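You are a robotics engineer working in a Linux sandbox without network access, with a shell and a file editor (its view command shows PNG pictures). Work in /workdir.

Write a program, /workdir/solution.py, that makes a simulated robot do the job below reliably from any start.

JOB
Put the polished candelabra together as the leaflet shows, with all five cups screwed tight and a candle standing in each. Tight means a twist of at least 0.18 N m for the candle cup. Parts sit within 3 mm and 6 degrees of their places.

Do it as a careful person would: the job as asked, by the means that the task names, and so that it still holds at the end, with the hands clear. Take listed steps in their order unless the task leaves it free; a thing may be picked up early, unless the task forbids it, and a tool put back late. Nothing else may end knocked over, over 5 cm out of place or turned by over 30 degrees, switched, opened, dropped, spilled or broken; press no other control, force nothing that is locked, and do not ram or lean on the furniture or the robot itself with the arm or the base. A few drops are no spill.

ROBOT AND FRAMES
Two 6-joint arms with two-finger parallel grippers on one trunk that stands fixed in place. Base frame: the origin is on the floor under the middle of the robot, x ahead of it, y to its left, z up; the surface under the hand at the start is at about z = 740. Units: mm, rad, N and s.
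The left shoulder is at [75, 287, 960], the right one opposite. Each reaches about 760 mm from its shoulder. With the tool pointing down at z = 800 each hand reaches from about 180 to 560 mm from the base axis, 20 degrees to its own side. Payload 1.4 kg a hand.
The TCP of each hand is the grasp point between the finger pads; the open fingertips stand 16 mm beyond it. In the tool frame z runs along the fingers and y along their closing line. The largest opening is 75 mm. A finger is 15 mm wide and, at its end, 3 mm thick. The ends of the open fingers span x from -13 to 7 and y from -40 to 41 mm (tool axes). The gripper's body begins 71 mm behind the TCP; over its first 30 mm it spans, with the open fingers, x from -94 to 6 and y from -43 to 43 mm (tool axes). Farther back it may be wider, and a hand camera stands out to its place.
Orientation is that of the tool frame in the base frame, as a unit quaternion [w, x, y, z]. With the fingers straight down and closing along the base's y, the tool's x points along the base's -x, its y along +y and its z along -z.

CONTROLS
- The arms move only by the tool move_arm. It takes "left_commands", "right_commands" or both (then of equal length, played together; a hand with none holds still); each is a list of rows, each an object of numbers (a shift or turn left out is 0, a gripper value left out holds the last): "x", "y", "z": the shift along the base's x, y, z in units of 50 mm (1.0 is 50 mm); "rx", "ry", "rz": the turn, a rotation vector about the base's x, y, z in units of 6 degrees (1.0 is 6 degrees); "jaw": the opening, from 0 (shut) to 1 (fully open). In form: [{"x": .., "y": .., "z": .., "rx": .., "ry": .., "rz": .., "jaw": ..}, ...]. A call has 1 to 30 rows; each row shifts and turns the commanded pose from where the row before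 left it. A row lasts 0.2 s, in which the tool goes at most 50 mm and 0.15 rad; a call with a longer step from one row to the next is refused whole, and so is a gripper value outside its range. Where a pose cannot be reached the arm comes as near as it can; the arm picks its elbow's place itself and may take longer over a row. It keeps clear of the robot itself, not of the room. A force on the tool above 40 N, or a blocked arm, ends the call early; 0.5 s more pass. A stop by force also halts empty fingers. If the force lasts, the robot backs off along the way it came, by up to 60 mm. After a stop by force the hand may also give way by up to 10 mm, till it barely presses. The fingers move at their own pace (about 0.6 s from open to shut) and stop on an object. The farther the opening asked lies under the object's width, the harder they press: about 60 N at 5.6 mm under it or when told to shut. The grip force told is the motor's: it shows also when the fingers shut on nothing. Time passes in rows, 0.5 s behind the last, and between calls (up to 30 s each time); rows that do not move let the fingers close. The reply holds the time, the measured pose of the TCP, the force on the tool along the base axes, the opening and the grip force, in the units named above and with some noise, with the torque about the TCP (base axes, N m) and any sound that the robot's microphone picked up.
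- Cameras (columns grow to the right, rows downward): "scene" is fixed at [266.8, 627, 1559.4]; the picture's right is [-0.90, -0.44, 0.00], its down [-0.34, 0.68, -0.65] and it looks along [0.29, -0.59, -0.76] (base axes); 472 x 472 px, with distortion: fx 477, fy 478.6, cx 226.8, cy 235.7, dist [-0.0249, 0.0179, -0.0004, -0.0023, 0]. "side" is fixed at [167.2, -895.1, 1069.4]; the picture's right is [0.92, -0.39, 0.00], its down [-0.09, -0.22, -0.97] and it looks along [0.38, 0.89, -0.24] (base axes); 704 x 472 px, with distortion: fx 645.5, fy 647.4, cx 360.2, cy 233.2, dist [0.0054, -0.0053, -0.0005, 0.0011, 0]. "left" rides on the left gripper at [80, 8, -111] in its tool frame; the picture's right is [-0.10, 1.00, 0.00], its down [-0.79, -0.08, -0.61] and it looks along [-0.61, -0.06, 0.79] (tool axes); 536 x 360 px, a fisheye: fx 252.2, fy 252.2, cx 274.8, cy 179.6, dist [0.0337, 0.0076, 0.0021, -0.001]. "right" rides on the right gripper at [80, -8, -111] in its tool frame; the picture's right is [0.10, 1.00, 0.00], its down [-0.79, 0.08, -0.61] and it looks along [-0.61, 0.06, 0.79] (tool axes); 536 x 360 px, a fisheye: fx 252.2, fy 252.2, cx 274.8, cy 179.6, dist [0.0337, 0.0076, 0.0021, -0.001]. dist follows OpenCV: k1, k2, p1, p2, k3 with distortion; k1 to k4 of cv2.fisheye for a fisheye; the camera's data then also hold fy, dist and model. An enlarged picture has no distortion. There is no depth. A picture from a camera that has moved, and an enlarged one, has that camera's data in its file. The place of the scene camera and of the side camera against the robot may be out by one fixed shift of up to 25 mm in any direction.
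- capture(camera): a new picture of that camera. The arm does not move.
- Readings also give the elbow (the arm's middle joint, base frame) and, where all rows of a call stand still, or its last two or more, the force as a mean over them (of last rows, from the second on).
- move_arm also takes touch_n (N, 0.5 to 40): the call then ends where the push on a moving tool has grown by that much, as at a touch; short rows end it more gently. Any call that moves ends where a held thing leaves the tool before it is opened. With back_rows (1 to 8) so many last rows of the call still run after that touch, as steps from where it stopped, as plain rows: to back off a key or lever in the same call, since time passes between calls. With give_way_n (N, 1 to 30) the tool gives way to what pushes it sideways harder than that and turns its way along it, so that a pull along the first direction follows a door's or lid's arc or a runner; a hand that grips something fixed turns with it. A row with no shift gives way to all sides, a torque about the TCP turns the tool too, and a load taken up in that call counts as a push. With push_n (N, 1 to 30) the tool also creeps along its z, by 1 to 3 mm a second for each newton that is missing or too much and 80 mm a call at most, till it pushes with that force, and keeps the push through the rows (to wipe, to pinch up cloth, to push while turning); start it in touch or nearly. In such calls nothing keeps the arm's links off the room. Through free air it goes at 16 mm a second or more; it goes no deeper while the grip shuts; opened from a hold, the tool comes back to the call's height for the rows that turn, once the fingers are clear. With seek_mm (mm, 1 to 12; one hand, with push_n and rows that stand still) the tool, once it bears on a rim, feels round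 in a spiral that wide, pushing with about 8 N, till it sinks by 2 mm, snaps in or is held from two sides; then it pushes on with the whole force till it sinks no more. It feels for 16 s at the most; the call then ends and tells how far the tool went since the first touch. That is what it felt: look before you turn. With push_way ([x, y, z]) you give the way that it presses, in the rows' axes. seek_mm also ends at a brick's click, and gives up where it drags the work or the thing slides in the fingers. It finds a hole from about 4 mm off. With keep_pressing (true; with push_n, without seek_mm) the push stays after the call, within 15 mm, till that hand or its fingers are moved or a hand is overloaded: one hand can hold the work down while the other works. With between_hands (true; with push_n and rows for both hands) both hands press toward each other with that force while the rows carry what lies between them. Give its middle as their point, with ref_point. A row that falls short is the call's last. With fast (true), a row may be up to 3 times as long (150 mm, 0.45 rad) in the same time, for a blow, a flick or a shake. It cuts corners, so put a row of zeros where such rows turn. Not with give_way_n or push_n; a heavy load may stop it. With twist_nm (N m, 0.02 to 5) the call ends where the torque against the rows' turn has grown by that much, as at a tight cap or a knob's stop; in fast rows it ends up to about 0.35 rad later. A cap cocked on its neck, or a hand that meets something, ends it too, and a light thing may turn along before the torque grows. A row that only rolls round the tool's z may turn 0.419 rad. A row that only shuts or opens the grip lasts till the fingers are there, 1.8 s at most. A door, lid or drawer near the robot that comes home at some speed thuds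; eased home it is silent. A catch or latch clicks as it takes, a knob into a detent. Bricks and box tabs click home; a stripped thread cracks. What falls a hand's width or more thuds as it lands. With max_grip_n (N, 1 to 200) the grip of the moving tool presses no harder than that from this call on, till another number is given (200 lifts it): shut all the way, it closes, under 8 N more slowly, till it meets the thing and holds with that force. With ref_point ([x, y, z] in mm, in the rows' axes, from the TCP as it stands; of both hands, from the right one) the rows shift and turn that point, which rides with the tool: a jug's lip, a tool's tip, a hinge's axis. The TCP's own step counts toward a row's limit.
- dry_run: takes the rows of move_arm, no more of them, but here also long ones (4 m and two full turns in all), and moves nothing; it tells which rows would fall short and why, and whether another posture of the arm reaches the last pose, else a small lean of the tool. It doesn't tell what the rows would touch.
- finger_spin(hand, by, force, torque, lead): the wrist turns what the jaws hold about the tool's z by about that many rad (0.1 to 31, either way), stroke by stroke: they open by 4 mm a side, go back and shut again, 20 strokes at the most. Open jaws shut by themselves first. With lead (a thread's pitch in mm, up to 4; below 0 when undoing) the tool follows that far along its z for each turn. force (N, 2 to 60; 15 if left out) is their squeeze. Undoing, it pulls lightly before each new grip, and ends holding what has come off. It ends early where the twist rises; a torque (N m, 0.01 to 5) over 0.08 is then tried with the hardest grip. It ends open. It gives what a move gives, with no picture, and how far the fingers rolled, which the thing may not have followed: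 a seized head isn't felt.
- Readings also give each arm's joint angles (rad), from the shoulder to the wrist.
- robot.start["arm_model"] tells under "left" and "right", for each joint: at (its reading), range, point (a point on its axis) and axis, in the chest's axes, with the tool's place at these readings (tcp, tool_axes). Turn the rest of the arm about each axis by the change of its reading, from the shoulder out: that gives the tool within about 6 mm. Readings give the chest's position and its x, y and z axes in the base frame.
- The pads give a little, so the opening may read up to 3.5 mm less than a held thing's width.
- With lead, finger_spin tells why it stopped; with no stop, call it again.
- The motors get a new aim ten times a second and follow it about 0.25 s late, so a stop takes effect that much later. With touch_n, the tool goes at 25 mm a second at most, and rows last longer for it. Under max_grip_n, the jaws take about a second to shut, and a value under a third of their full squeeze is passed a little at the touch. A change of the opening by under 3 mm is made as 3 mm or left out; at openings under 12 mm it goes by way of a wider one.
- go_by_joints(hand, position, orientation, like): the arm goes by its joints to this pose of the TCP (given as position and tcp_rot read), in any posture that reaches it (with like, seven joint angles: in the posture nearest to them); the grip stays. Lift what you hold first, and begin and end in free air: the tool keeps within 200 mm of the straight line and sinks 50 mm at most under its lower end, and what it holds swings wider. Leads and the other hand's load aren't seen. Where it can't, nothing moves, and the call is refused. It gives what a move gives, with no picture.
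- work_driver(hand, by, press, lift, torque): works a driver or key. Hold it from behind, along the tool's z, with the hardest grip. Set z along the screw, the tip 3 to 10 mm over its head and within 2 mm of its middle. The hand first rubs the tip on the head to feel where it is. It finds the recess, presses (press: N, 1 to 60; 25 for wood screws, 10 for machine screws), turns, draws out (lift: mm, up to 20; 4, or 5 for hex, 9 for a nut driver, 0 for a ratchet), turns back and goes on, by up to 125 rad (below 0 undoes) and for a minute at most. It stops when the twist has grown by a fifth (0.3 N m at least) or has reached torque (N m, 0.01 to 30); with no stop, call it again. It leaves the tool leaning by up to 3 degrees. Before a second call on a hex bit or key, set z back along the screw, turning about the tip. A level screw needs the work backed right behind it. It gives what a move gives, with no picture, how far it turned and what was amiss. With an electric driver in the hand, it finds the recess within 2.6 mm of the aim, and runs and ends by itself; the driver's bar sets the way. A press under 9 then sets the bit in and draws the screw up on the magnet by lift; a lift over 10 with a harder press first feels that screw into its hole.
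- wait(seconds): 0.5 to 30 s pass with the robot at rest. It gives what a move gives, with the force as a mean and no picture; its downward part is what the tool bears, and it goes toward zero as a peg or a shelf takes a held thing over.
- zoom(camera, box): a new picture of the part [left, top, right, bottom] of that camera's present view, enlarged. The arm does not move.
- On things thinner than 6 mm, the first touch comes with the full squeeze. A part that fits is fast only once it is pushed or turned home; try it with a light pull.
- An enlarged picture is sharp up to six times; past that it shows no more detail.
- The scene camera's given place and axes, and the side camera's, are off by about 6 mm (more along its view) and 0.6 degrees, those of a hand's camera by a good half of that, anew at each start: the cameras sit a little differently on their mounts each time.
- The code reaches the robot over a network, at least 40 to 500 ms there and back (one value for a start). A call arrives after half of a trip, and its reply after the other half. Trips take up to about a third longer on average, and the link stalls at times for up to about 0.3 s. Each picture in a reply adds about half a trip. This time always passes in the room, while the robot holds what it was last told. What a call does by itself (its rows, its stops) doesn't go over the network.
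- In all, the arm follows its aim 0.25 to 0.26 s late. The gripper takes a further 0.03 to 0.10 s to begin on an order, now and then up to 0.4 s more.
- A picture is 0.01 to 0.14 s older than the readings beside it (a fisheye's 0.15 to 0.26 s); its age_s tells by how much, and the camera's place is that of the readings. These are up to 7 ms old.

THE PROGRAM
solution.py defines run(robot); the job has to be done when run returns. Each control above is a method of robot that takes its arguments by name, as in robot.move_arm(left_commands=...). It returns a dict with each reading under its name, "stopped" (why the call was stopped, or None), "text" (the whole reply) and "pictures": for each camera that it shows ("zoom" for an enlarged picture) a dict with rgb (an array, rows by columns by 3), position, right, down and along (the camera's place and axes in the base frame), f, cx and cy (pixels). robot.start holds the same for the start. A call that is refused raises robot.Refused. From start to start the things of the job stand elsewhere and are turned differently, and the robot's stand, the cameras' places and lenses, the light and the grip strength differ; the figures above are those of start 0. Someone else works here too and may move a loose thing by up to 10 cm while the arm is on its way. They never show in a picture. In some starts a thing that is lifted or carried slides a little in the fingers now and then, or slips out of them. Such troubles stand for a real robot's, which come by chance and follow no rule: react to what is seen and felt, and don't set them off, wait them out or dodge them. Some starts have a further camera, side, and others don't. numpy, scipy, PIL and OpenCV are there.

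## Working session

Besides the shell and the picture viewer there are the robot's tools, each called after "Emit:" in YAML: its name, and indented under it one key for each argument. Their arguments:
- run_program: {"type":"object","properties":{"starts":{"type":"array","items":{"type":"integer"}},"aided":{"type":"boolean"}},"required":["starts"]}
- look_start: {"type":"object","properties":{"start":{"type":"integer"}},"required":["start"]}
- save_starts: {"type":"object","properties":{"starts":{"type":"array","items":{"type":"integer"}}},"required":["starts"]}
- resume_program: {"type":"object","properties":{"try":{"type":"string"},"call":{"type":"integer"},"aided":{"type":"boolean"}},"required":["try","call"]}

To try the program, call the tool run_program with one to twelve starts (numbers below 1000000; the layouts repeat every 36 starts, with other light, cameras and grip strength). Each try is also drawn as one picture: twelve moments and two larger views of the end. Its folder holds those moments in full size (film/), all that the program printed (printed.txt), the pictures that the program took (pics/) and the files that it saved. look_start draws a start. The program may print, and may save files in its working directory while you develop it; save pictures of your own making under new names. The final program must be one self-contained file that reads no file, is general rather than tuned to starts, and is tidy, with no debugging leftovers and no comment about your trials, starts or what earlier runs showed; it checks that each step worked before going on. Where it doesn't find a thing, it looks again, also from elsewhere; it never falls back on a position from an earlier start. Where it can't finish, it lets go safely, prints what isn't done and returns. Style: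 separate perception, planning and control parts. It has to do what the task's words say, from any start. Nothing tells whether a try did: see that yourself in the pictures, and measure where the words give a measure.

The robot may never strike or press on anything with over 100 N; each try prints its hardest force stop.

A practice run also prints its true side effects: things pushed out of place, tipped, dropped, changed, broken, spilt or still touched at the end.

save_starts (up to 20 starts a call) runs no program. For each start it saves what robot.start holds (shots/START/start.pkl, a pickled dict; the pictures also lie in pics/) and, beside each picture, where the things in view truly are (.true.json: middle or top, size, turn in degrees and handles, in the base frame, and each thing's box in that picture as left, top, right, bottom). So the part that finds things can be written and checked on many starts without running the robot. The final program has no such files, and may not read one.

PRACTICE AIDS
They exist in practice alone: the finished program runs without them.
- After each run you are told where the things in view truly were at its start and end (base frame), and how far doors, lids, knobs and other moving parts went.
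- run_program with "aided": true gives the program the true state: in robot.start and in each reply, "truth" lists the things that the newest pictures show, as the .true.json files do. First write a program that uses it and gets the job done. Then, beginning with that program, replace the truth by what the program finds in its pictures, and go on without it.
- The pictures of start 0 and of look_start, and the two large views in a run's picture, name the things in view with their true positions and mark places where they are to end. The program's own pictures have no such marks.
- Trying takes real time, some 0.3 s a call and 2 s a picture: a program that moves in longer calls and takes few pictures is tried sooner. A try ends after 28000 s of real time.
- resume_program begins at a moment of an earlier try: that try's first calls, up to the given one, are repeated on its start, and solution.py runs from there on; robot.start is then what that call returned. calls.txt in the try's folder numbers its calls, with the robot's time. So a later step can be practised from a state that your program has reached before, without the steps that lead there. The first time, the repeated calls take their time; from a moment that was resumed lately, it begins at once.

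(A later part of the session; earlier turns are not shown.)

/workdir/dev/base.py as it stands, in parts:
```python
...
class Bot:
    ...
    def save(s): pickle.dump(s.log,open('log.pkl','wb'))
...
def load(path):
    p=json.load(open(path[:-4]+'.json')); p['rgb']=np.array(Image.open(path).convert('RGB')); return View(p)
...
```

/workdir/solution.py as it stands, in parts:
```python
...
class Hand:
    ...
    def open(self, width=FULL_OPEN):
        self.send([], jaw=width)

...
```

Emit:
run_program:
  starts: [31,32,33,34,35]

```text
start 31: the program ran to its end; ended at 1719 s after 856 calls; force stops 0; side effects: none; picture: runs/036_start31/film.png
truly, at the start (base frame, mm): candelabra foot middle [494.0, 32.0, 816.0], turned -100.0 degrees; brass collar middle [351.0, 69.0, 750.0], turned -89.0 degrees; brass baluster middle [383.0, 260.0, 761.0], turned -109.0 degrees; brass sleeve middle [414.0, 339.0, 757.0], turned -90.0 degrees; brass arm cross middle [576.0, 284.0, 765.0], turned -41.0 degrees; drip pan middle [455.0, -101.0, 762.0], turned -98.0 degrees; red candle middle [529.0, -110.0, 793.0], turned -98.0 degrees; drip pan middle [446.0, -165.0, 762.0], turned -98.0 degrees; red candle middle [521.0, -175.0, 793.0], turned -98.0 degrees; drip pan middle [438.0, -229.0, 762.0], turned -98.0 degrees; red candle middle [512.0, -239.0, 793.0], turned -98.0 degrees; drip pan middle [429.0, -294.0, 762.0], turned -98.0 degrees; red candle middle [504.0, -304.0, 793.0], turned -98.0 degrees; drip pan middle [421.0, -358.0, 762.0], turned -98.0 degrees; red candle middle [495.0, -368.0, 793.0], turned -98.0 degrees; candle cup middle [381.0, -91.0, 768.0], turned -98.0 degrees
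truly, at the end (base frame, mm): candelabra foot middle [274.0, 12.0, 816.0], turned -121.0 degrees; brass collar middle [274.0, 11.0, 772.0], turned -75.0 degrees; brass baluster middle [274.0, 11.0, 803.0], turned -77.0 degrees; brass sleeve middle [274.0, 12.0, 863.0], turned -142.0 degrees; brass arm cross middle [274.0, 12.0, 830.0], turned -137.0 degrees; drip pan middle [274.0, 12.0, 884.0], turned -130.0 degrees; red candle middle [335.0, 70.0, 902.0], turned -67.0 degrees; drip pan middle [336.0, 70.0, 846.0], turned -125.0 degrees; red candle middle [215.0, 74.0, 902.0], turned -56.0 degrees; drip pan middle [216.0, 73.0, 846.0], turned -62.0 degrees; red candle middle [332.0, -50.0, 902.0], turned -72.0 degrees; drip pan middle [332.0, -51.0, 846.0], turned 12.0 degrees; red candle middle [212.0, -46.0, 902.0], turned -48.0 degrees; drip pan middle [212.0, -46.0, 846.0], turned -32.0 degrees; red candle middle [274.0, 12.0, 940.0], turned -43.0 degrees; candle cup middle [336.0, 70.0, 863.0], turned -87.0 degrees
The candelabra is put together.

start 32: the program ran to its end; ended at 1576 s after 785 calls; force stops 0; side effects: none; picture: runs/036_start32/film.png
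truly, at the start (base frame, mm): candelabra foot middle [468.0, 37.0, 816.0], turned -118.0 degrees; brass collar middle [352.0, 169.0, 750.0], turned -61.0 degrees; brass baluster middle [391.0, 256.0, 761.0], turned -72.0 degrees; brass sleeve middle [301.0, 247.0, 757.0], turned -79.0 degrees; brass arm cross middle [584.0, 269.0, 765.0], turned -51.0 degrees; drip pan middle [561.0, -128.0, 762.0], turned -95.0 degrees; red candle middle [636.0, -135.0, 793.0], turned -95.0 degrees; drip pan middle [555.0, -192.0, 762.0], turned -95.0 degrees; red candle middle [630.0, -199.0, 793.0], turned -95.0 degrees; drip pan middle [549.0, -257.0, 762.0], turned -95.0 degrees; red candle middle [624.0, -264.0, 793.0], turned -95.0 degrees; drip pan middle [543.0, -322.0, 762.0], turned -95.0 degrees; red candle middle [618.0, -329.0, 793.0], turned -95.0 degrees; drip pan middle [537.0, -386.0, 762.0], turned -95.0 degrees; red candle middle [612.0, -394.0, 793.0], turned -95.0 degrees; candle cup middle [487.0, -121.0, 768.0], turned -95.0 degrees
truly, at the end (base frame, mm): candelabra foot middle [289.0, -1.0, 816.0], turned -139.0 degrees; brass collar middle [289.0, -1.0, 772.0], turned -16.0 degrees; brass baluster middle [289.0, -1.0, 803.0], turned 141.0 degrees; brass sleeve middle [289.0, -1.0, 863.0], turned -132.0 degrees; brass arm cross middle [289.0, -1.0, 830.0], turned -138.0 degrees; drip pan middle [289.0, -1.0, 884.0], turned -125.0 degrees; red candle middle [352.0, 57.0, 902.0], turned -60.0 degrees; drip pan middle [351.0, 56.0, 846.0], turned -129.0 degrees; red candle middle [231.0, 62.0, 902.0], turned -41.0 degrees; drip pan middle [232.0, 63.0, 846.0], turned -7.0 degrees; red candle middle [347.0, -63.0, 902.0], turned -70.0 degrees; drip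 pan middle [346.0, -63.0, 846.0], turned 5.0 degrees; red candle middle [226.0, -58.0, 902.0], turned -50.0 degrees; drip pan middle [227.0, -58.0, 846.0], turned 48.0 degrees; red candle middle [289.0, -1.0, 940.0], turned -43.0 degrees; candle cup middle [289.0, -1.0, 901.0], turned -101.0 degrees
The candelabra is put together.

start 33: the program ran to its end; ended at 1820 s after 843 calls; force stops 0; side effects: none; picture: runs/036_start33/film.png
truly, at the start (base frame, mm): candelabra foot middle [523.0, 26.0, 816.0], turned -91.0 degrees; brass collar middle [587.0, 136.0, 750.0], turned -72.0 degrees; brass baluster middle [404.0, 225.0, 761.0], turned -77.0 degrees; brass sleeve middle [404.0, 291.0, 757.0], turned -92.0 degrees; brass arm cross middle [616.0, 287.0, 765.0], turned -66.0 degrees; drip pan middle [434.0, -136.0, 762.0], turned -67.0 degrees; red candle middle [503.0, -106.0, 793.0], turned -67.0 degrees; drip pan middle [459.0, -195.0, 762.0], turned -67.0 degrees; red candle middle [528.0, -166.0, 793.0], turned -67.0 degrees; drip pan middle [484.0, -255.0, 762.0], turned -67.0 degrees; red candle middle [553.0, -226.0, 793.0], turned -67.0 degrees; drip pan middle [510.0, -315.0, 762.0], turned -67.0 degrees; red candle middle [579.0, -286.0, 793.0], turned -67.0 degrees; drip pan middle [535.0, -375.0, 762.0], turned -67.0 degrees; red candle middle [604.0, -346.0, 793.0], turned -67.0 degrees; candle cup middle [365.0, -165.0, 768.0], turned -67.0 degrees
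truly, at the end (base frame, mm): candelabra foot middle [303.0, -4.0, 816.0], turned -160.0 degrees; brass collar middle [303.0, -4.0, 772.0], turned -83.0 degrees; brass baluster middle [303.0, -4.0, 803.0], turned -179.0 degrees; brass sleeve middle [303.0, -4.0, 863.0], turned 58.0 degrees; brass arm cross middle [304.0, -5.0, 830.0], turned -137.0 degrees; drip pan middle [304.0, -4.0, 884.0], turned 38.0 degrees; red candle middle [366.0, 53.0, 902.0], turned -52.0 degrees; drip pan middle [365.0, 53.0, 846.0], turned -2.0 degrees; red candle middle [245.0, 57.0, 902.0], turned -30.0 degrees; drip pan middle [245.0, 56.0, 846.0], turned -10.0 degrees; red candle middle [362.0, -66.0, 902.0], turned -47.0 degrees; drip pan middle [362.0, -66.0, 846.0], turned 3.0 degrees; red candle middle [241.0, -63.0, 902.0], turned -25.0 degrees; drip pan middle [242.0, -63.0, 846.0], turned 2.0 degrees; red candle middle [303.0, -4.0, 940.0], turned -20.0 degrees; candle cup middle [303.0, -4.0, 901.0], turned -65.0 degrees
The candelabra is put together.

start 34: the program ran to its end; ended at 1553 s after 795 calls; force stops 0; side effects: none; picture: runs/036_start34/film.png
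truly, at the start (base frame, mm): candelabra foot middle [508.0, 46.0, 816.0], turned -97.0 degrees; brass collar middle [527.0, 162.0, 750.0], turned -67.0 degrees; brass baluster middle [364.0, 226.0, 761.0], turned -120.0 degrees; brass sleeve middle [408.0, 312.0, 757.0], turned -54.0 degrees; brass arm cross middle [570.0, 314.0, 765.0], turned -56.0 degrees; drip pan middle [473.0, -102.0, 762.0], turned -107.0 degrees; red candle middle [544.0, -124.0, 793.0], turned -107.0 degrees; drip pan middle [454.0, -164.0, 762.0], turned -107.0 degrees; red candle middle [525.0, -187.0, 793.0], turned -107.0 degrees; drip pan middle [434.0, -226.0, 762.0], turned -107.0 degrees; red candle middle [506.0, -249.0, 793.0], turned -107.0 degrees; drip pan middle [415.0, -289.0, 762.0], turned -107.0 degrees; red candle middle [487.0, -311.0, 793.0], turned -107.0 degrees; drip pan middle [396.0, -351.0, 762.0], turned -107.0 degrees; red candle middle [467.0, -373.0, 793.0], turned -107.0 degrees; candle cup middle [401.0, -80.0, 768.0], turned -107.0 degrees
truly, at the end (base frame, mm): candelabra foot middle [291.0, 26.0, 816.0], turned -133.0 degrees; brass collar middle [291.0, 25.0, 772.0], turned 46.0 degrees; brass baluster middle [291.0, 26.0, 803.0], turned 138.0 degrees; brass sleeve middle [291.0, 26.0, 863.0], turned -121.0 degrees; brass arm cross middle [291.0, 26.0, 830.0], turned -138.0 degrees; drip pan middle [291.0, 26.0, 884.0], turned -131.0 degrees; red candle middle [354.0, 83.0, 902.0], turned -96.0 degrees; drip pan middle [354.0, 82.0, 846.0], turned -136.0 degrees; red candle middle [234.0, 88.0, 902.0], turned -54.0 degrees; drip pan middle [235.0, 88.0, 846.0], turned -75.0 degrees; red candle middle [348.0, -37.0, 902.0], turned -81.0 degrees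; drip pan middle [348.0, -37.0, 846.0], turned 0.0 degrees; red candle middle [229.0, -31.0, 902.0], turned -46.0 degrees; drip pan middle [228.0, -31.0, 846.0], turned -123.0 degrees; red candle middle [291.0, 26.0, 940.0], turned -51.0 degrees; candle cup middle [291.0, 26.0, 901.0], turned -51.0 degrees
The candelabra is put together.

start 35: the program ran to its end; ended at 1560 s after 789 calls; force stops 0; side effects: none; picture: runs/036_start35/film.png
truly, at the start (base frame, mm): candelabra foot middle [523.0, 49.0, 816.0], turned -84.0 degrees; brass collar middle [379.0, 114.0, 750.0], turned -82.0 degrees; brass baluster middle [383.0, 264.0, 761.0], turned -58.0 degrees; brass sleeve middle [403.0, 325.0, 757.0], turned -69.0 degrees; brass arm cross middle [583.0, 289.0, 765.0], turned -45.0 degrees; drip pan middle [393.0, -104.0, 762.0], turned -68.0 degrees; red candle middle [463.0, -76.0, 793.0], turned -68.0 degrees; drip pan middle [417.0, -164.0, 762.0], turned -68.0 degrees; red candle middle [487.0, -136.0, 793.0], turned -68.0 degrees; drip pan middle [441.0, -225.0, 762.0], turned -68.0 degrees; red candle middle [511.0, -197.0, 793.0], turned -68.0 degrees; drip pan middle [465.0, -285.0, 762.0], turned -68.0 degrees; red candle middle [535.0, -257.0, 793.0], turned -68.0 degrees; drip pan middle [490.0, -345.0, 762.0], turned -68.0 degrees; red candle middle [559.0, -318.0, 793.0], turned -68.0 degrees; candle cup middle [324.0, -132.0, 768.0], turned -68.0 degrees
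truly, at the end (base frame, mm): candelabra foot middle [279.0, 25.0, 816.0], turned -117.0 degrees; brass collar middle [280.0, 25.0, 772.0], turned -174.0 degrees; brass baluster middle [279.0, 25.0, 803.0], turned -23.0 degrees; brass sleeve middle [279.0, 25.0, 863.0], turned -122.0 degrees; brass arm cross middle [279.0, 25.0, 830.0], turned -136.0 degrees; drip pan middle [280.0, 25.0, 884.0], turned -135.0 degrees; red candle middle [340.0, 84.0, 902.0], turned -54.0 degrees; drip pan middle [339.0, 84.0, 846.0], turned 4.0 degrees; red candle middle [220.0, 86.0, 902.0], turned -22.0 degrees; drip pan middle [220.0, 85.0, 846.0], turned -22.0 degrees; red candle middle [339.0, -36.0, 902.0], turned -47.0 degrees; drip pan middle [339.0, -35.0, 846.0], turned 11.0 degrees; red candle middle [218.0, -34.0, 902.0], turned -24.0 degrees; drip pan middle [219.0, -34.0, 846.0], turned -14.0 degrees; red candle middle [279.0, 25.0, 940.0], turned -10.0 degrees; candle cup middle [279.0, 25.0, 901.0], turned -48.0 degrees
The candelabra is put together.
```

```bash
cd /workdir; md5sum solution.py
ls runs/036_start31 runs/036_start31/film | tr '\n' ' '; echo; sed -n '100,103p' runs/036_start31/calls.txt; python3 -c "
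from PIL import Image; import glob
print(Image.open('runs/036_start31/film.png').size)
import json; print(list(json.load(open(sorted(glob.glob('runs/036_start31/pics/*.json'))[50])).keys()))"
for d in runs/035_start* runs/036_start*; do echo "$d captures at: $(grep capture $d/calls.txt | awk '{print $1}' | tr '\n' ' ')"; done; cat dev/breakaway.py
```

```text
56da4016d85357df48a241139e1aeb9e  solution.py
runs/036_start31: calls.txt film film.png pics printed.txt solution.py  runs/036_start31/film: 00_0s.png 01_74s.png 02_106s.png 03_171s.png 04_280s.png 05_388s.png 06_600s.png 07_793s.png 08_977s.png 09_1212s.png 10_1416s.png 11_1719s.png 
100 177.1 s zoom
101 182.1 s move_arm
102 182.3 s zoom
103 182.8 s zoom
(1280, 1000)
['position', 'right', 'down', 'along', 'f', 'cx', 'cy', 'age_s']
runs/035_start26 captures at: 3 6 9 14 22 28 35 42 
runs/035_start27 captures at: 3 7 10 15 22 28 35 42 
runs/035_start28 captures at: 3 7 10 15 23 30 37 44 
runs/035_start29 captures at: 3 6 9 14 22 27 34 41 
runs/035_start30 captures at: 3 6 9 14 22 28 35 42 231 
runs/036_start31 captures at: 3 6 9 14 22 28 35 42 
runs/036_start32 captures at: 3 6 9 14 22 28 35 42 
runs/036_start33 captures at: 3 7 10 15 23 30 37 44 175 
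runs/036_start34 captures at: 3 7 10 15 22 28 35 42 118 
runs/036_start35 captures at: 3 6 9 14 21 27 34 41 
"dev: measure the twist that undoes each cup"
from drops import *
def undo(job):
    H=job.handler
    for name,seat in job.dev_seats.items():
        if not name.startswith('cup'): continue
        print('STEP undo',name)
        hand=job.attempt(job.grip_again,seat); hand.shut(50)
        hand.move(shifted(hand.pose(),-3*UP))
        y0=hand.yaw(); out=[(0,hand.value('torque')[2])]; ax=seat.bearer.axis(); rel=[]
        for k in range(18):
            hand.move(turned_about(hand.pose(),hand.held.at(),0.06*ax))
            out.append((round(np.degrees(hand.yaw()-y0)),hand.value('torque')[2]))
        P('UNDO',name,out,'F',hand.value('wrist_force'))
        H.leave_on(hand,seat); 
        hand.move(shifted(hand.pose(),30*UP),step=20,jaw=43); H.look(hand,H.stack(),None,H.stack_slack())
        P('foot now',truth('foot'),truth('cup'))
```

```bash
cd /workdir && md5sum solution.py dev/final_v1.py && wc -l solution.py && ls runs | tail -20 && for d in runs/035_* runs/036_*; do echo == $d; cat $d/printed.txt | tail -8; ls $d/film | tail -3; done
```

```text
56da4016d85357df48a241139e1aeb9e  solution.py
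56da4016d85357df48a241139e1aeb9e  dev/final_v1.py
2392 solution.py
032_start88
032_start89
033_start90
033_start91
033_start92
033_start93
033_start94
033_start95
034_start96
034_start97
035_start26
035_start27
035_start28
035_start29
035_start30
036_start31
036_start32
036_start33
036_start34
036_start35
== runs/035_start26
The candelabra is put together.
09_1005s.png
10_1239s.png
11_1435s.png
== runs/035_start27
The candelabra is put together.
09_1114s.png
10_1304s.png
11_1587s.png
== runs/035_start28
The candelabra is put together.
09_1159s.png
10_1364s.png
11_1624s.png
== runs/035_start29
The candelabra is put together.
09_1227s.png
10_1436s.png
11_1599s.png
== runs/035_start30
The candelabra is put together.
09_1184s.png
10_1390s.png
11_1638s.png
== runs/036_start31
The candelabra is put together.
09_1212s.png
10_1416s.png
11_1719s.png
== runs/036_start32
The candelabra is put together.
09_1124s.png
10_1388s.png
11_1576s.png
== runs/036_start33
The candelabra is put together.
09_1259s.png
10_1480s.png
11_1820s.png
== runs/036_start34
The candelabra is put together.
09_1093s.png
10_1346s.png
11_1553s.png
== runs/036_start35
The candelabra is put together.
09_1102s.png
10_1369s.png
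11_1560s.png
```

```bash
cd /workdir && python3 -c "
from PIL import Image, ImageDraw
import glob
ds=sorted(glob.glob('runs/035_*')+glob.glob('runs/036_*'))
im=Image.open(ds[0]+'/film.png'); print(im.size)
for d in ds[:1]:
    for f in sorted(glob.glob(d+'/film/*')): print(f, Image.open(f).size)
"; ls runs/035_start30; for s in 035_start30:231 036_start33:175 036_start34:118; do d=${s%%:*}; n=${s##*:}; echo == $d; sed -n "$((n-22)),$((n+12))p" runs/$d/calls.txt | cut -c1-170; done
```

```text
(1280, 1000)
runs/035_start26/film/00_0s.png (640, 400)
runs/035_start26/film/01_57s.png (640, 400)
runs/035_start26/film/02_107s.png (640, 400)
runs/035_start26/film/03_160s.png (640, 400)
runs/035_start26/film/04_224s.png (640, 400)
runs/035_start26/film/05_316s.png (640, 400)
runs/035_start26/film/06_495s.png (640, 400)
runs/035_start26/film/07_694s.png (640, 400)
runs/035_start26/film/08_859s.png (640, 400)
runs/035_start26/film/09_1005s.png (640, 400)
runs/035_start26/film/10_1239s.png (640, 400)
runs/035_start26/film/11_1435s.png (640, 400)
calls.txt
film
film.png
pics
printed.txt
solution.py
== 035_start30
209 317.5 s move_arm
210 318.7 s move_arm
211 319.9 s move_arm
212 320.1 s zoom
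213 324.4 s move_arm
214 326.6 s move_arm
215 328.4 s move_arm
216 331.1 s move_arm
217 331.2 s zoom
218 337.1 s move_arm
219 342.7 s move_arm
220 342.8 s zoom
221 345.8 s move_arm
222 345.9 s zoom
223 347.6 s move_arm
224 350.0 s move_arm
225 351.9 s move_arm
226 352.0 s zoom
227 355.9 s move_arm
228 357.0 s move_arm
229 358.4 s move_arm
230 359.6 s move_arm
231 359.8 s capture
232 360.4 s zoom
233 360.8 s zoom
234 361.1 s zoom
235 361.5 s zoom
236 361.9 s zoom
237 362.2 s zoom
238 366.5 s move_arm
239 366.6 s zoom
240 369.6 s move_arm
241 369.8 s zoom
242 371.4 s move_arm
243 373.8 s move_arm
== 036_start33
153 280.3 s zoom
154 280.9 s zoom
155 282.8 s move_arm
156 284.2 s move_arm
157 284.5 s zoom
158 289.0 s move_arm
159 292.4 s move_arm
160 294.7 s move_arm
161 297.7 s move_arm
162 298.0 s zoom
163 304.1 s move_arm
164 304.4 s zoom
165 308.1 s move_arm
166 308.4 s zoom
167 310.2 s move_arm
168 312.4 s move_arm
169 314.4 s move_arm
170 314.7 s zoom
171 318.1 s move_arm
172 319.4 s move_arm
173 321.0 s move_arm
174 322.4 s move_arm
175 322.7 s capture
176 323.6 s zoom
177 324.1 s zoom
178 324.7 s zoom
179 325.2 s zoom
180 330.6 s move_arm
181 330.9 s zoom
182 334.4 s move_arm
183 334.7 s zoom
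184 336.4 s move_arm
185 337.9 s move_arm
186 339.3 s move_arm
187 341.5 s move_arm
== 036_start34
96 148.5 s move_arm
97 148.7 s zoom
98 148.9 s zoom
99 151.0 s move_arm
100 151.1 s zoom
101 151.3 s zoom
102 151.6 s zoom
103 153.0 s move_arm
104 154.2 s move_arm
105 155.5 s move_arm
106 155.6 s zoom
107 157.1 s move_arm
108 157.2 s zoom
109 161.3 s move_arm
110 166.9 s move_arm
111 169.1 s move_arm
112 172.5 s move_arm
113 172.7 s zoom
114 177.6 s move_arm
115 177.7 s zoom
116 179.4 s move_arm
117 180.6 s move_arm
118 180.7 s capture
119 182.1 s zoom
120 182.4 s zoom
121 182.7 s zoom
122 183.0 s zoom
123 183.3 s zoom
124 183.6 s zoom
125 183.8 s zoom
126 186.8 s move_arm
127 186.9 s zoom
128 190.5 s move_arm
129 190.6 s zoom
130 192.1 s move_arm
```

View /workdir/runs/036_start33/film.png

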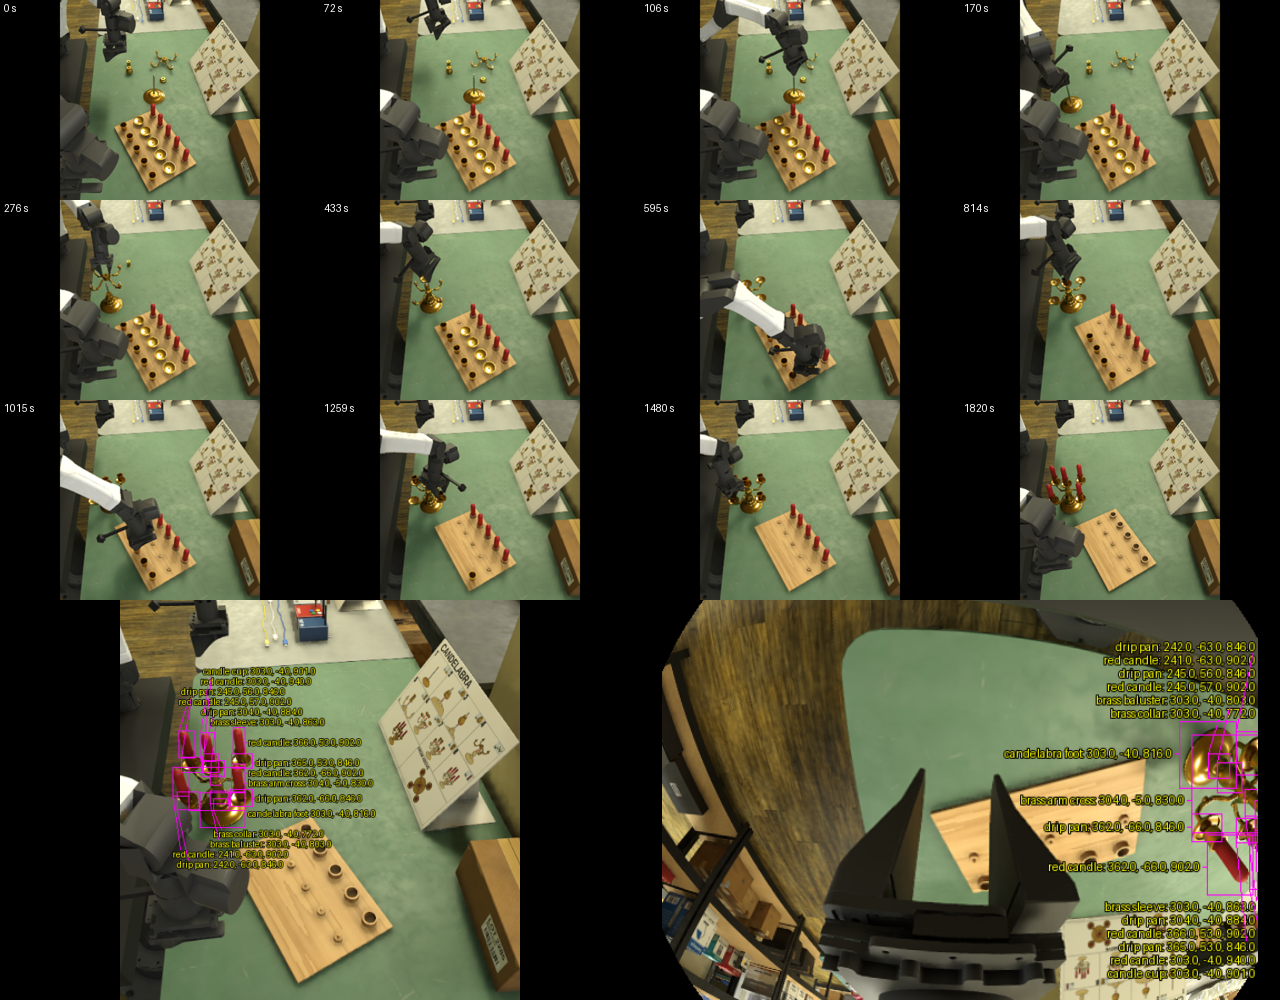

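```bash
cd /workdir && mkdir -p dev/view && python3 -c "
from PIL import Image, ImageDraw
import glob
ds=sorted(glob.glob('runs/035_*')+glob.glob('runs/036_*'))
W,H=400,400
sheet=Image.new('RGB',(W*4,H*3))
for i,d in enumerate(ds):
    f=sorted(glob.glob(d+'/film/*'))[-1]
    im=Image.open(f).convert('RGB').crop((120,0,520,400))
    ImageDraw.Draw(im).text((5,5),d.split('/')[-1],fill=(255,255,0))
    sheet.paste(im,((i%4)*W,(i//4)*H))
sheet.save('dev/view/ends_sheet.png')
"; for d in 035_start30 036_start33 036_start34; do echo == $d; ls runs/$d/pics | grep -v json | wc -l;  ls runs/$d/pics | grep -v json | grep -v zoom | head -20; done; ls runs/035_start30/pics | head -20
```

```text
== 035_start30
310
000_left.png
000_right.png
000_scene.png
000_side.png
003_right.png
007_right.png
011_right.png
018_left.png
027_left.png
035_left.png
042_scene.png
049_side.png
264_right.png
== 036_start33
303
000_left.png
000_right.png
000_scene.png
000_side.png
003_right.png
009_right.png
013_right.png
019_left.png
030_left.png
038_left.png
046_scene.png
053_side.png
206_left.png
== 036_start34
298
000_left.png
000_right.png
000_scene.png
000_side.png
003_right.png
009_right.png
013_right.png
019_left.png
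027_left.png
035_left.png
042_scene.png
049_side.png
139_left.png
000_left.json
000_left.png
000_right.json
000_right.png
000_scene.json
000_scene.png
000_side.json
000_side.png
001_zoom.json
001_zoom.png
003_right.json
003_right.png
004_zoom.json
004_zoom.png
007_right.json
007_right.png
008_zoom.json
008_zoom.png
011_right.json
011_right.png
```

View /workdir/dev/view/ends_sheet.png

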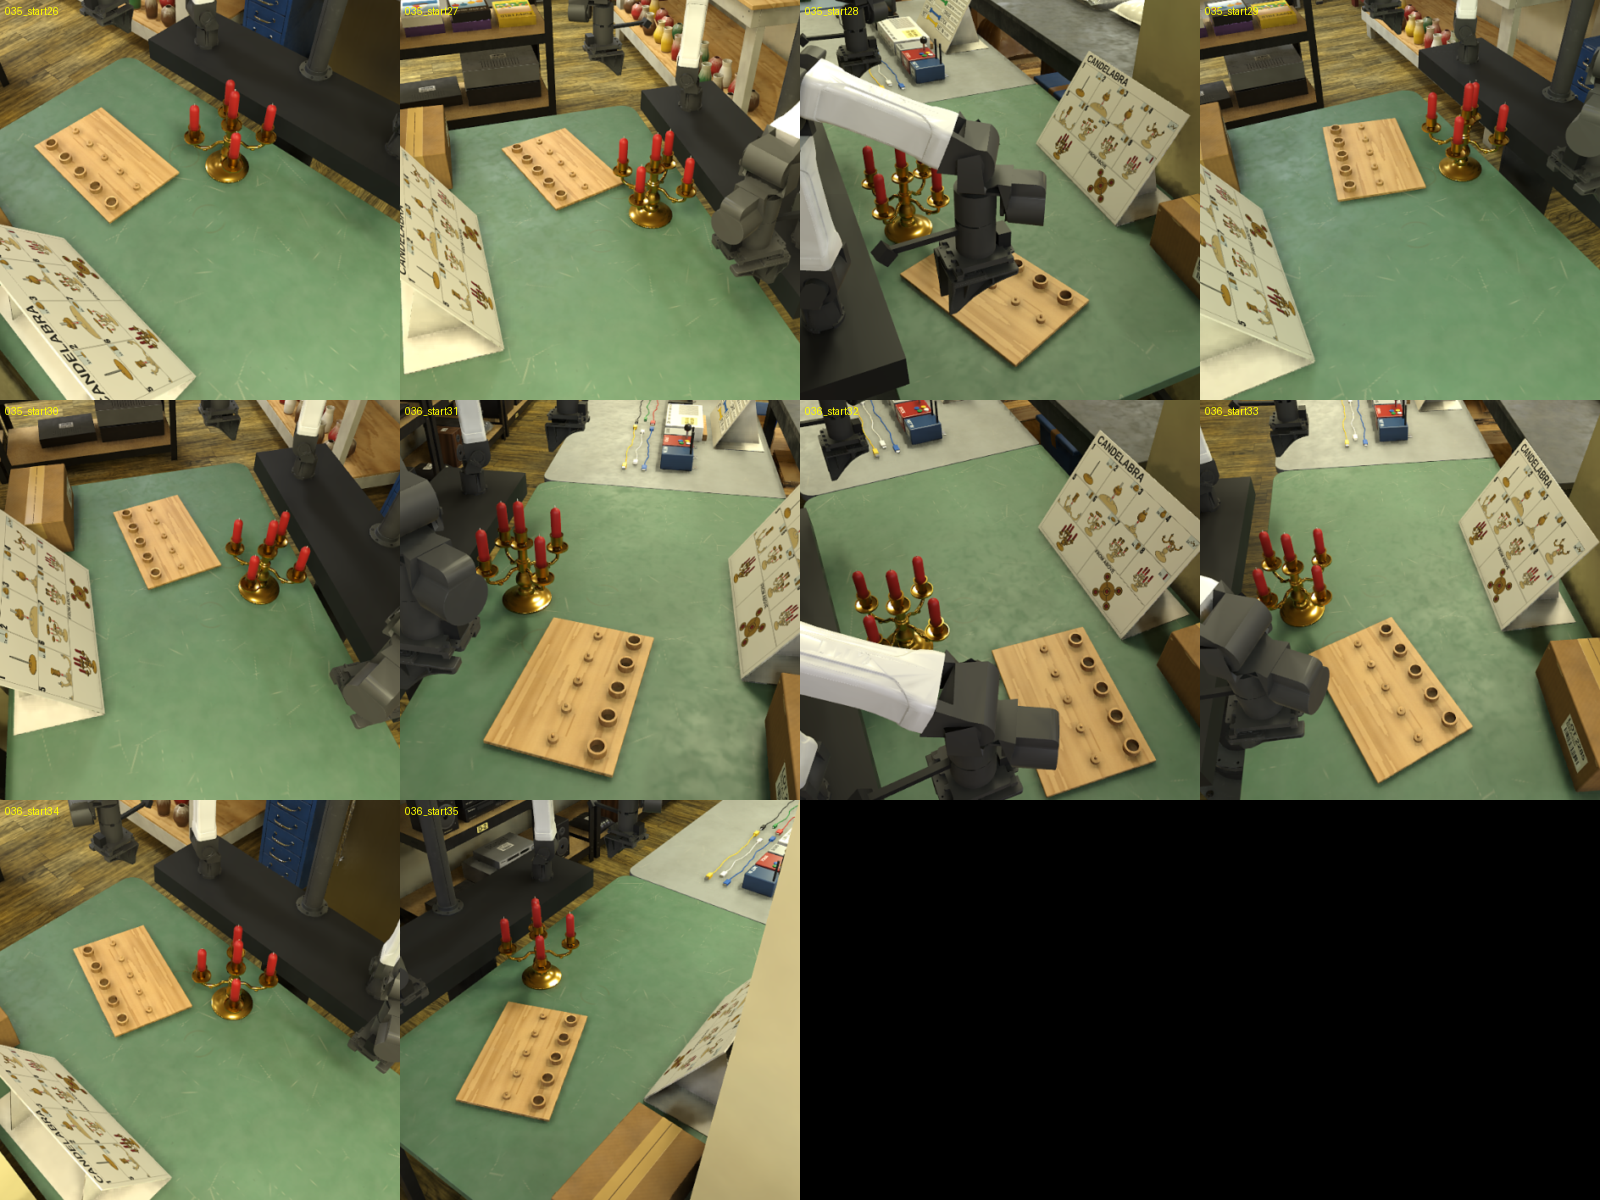

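```bash
cd /workdir && python3 -c "
from PIL import Image, ImageDraw
import glob,os
for d,n in (('035_start30',264),('036_start33',206),('036_start34',139)):
    fs=sorted(glob.glob('runs/%s/pics/*.png'%d))
    i=[k for k,f in enumerate(fs) if os.path.basename(f).startswith('%03d_'%n)][0]
    sel=fs[i-8:i+1]+fs[i+5:i+8]
    W,H=400,330
    sheet=Image.new('RGB',(W*4,H*3))
    for k,f in enumerate(sel):
        im=Image.open(f).convert('RGB'); im.thumbnail((W,H))
        ImageDraw.Draw(im).text((5,5),os.path.basename(f),fill=(255,255,0))
        sheet.paste(im,((k%4)*W,(k//4)*H))
    sheet.save('dev/view/re_%s.png'%d)
"
```

```text
(no output)
```

View /workdir/dev/view/re_035_start30.png

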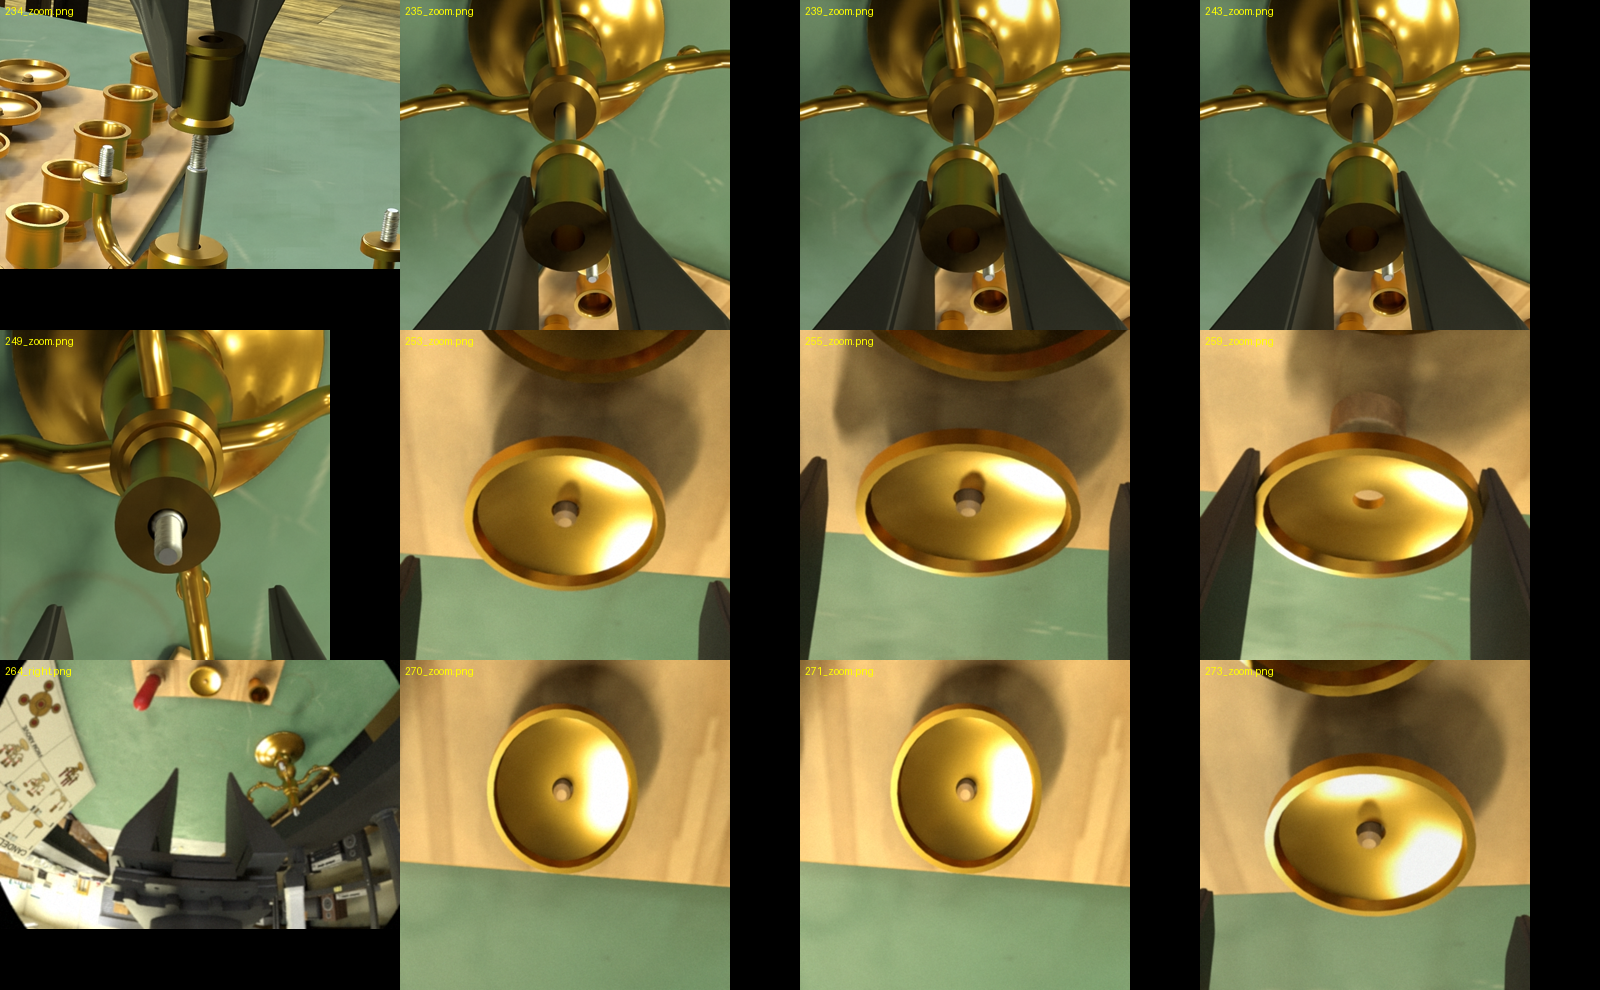

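View /workdir/dev/view/re_036_start33.png

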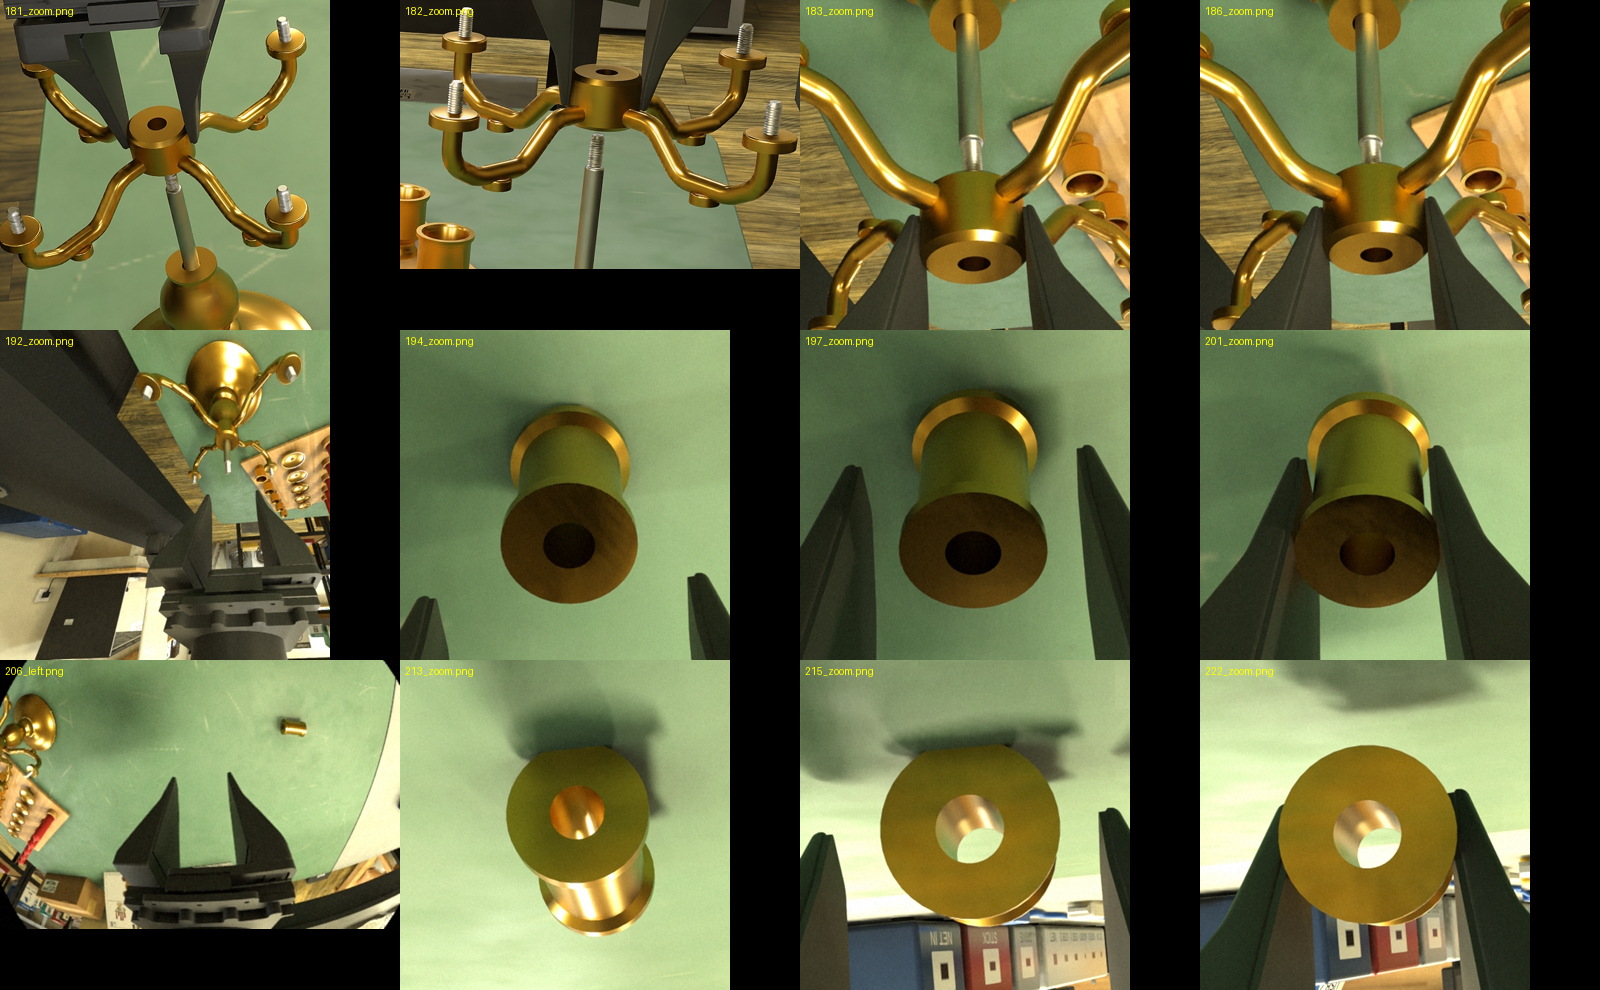

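View /workdir/dev/view/re_036_start34.png

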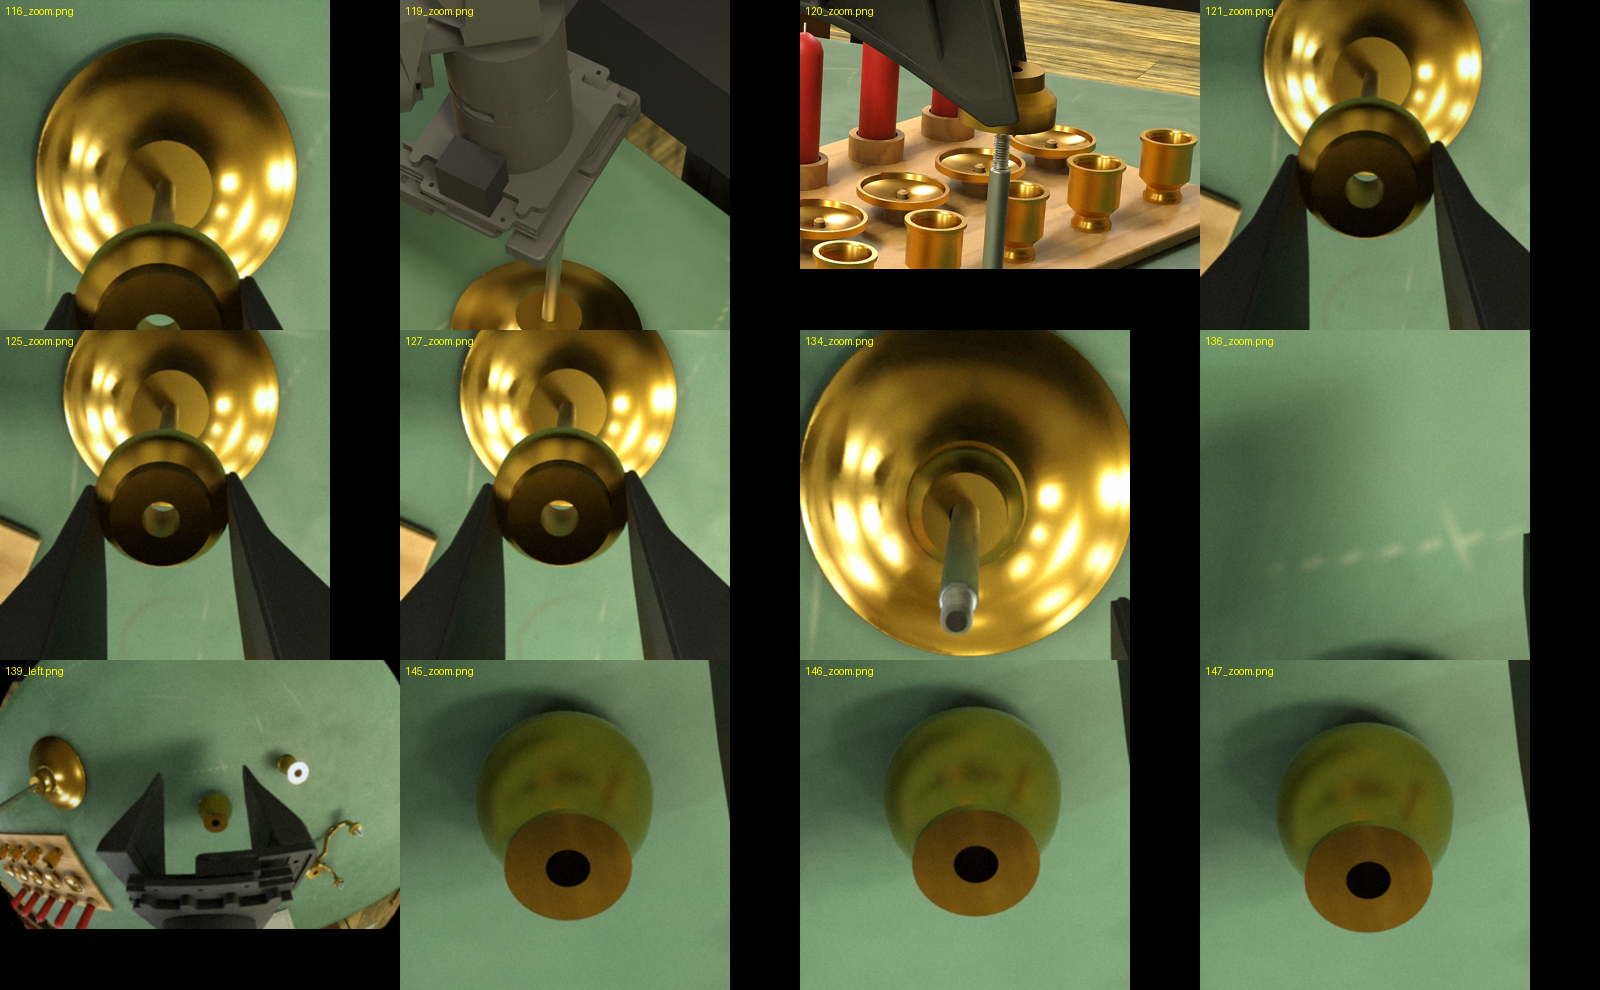

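```bash
cd /workdir && md5sum solution.py runs/034_*/solution.py runs/035_*/solution.py runs/036_*/solution.py | awk '{print $1}' | sort | uniq -c && python3 -m py_compile solution.py && echo ok
```

```text
     13 56da4016d85357df48a241139e1aeb9e
ok
```

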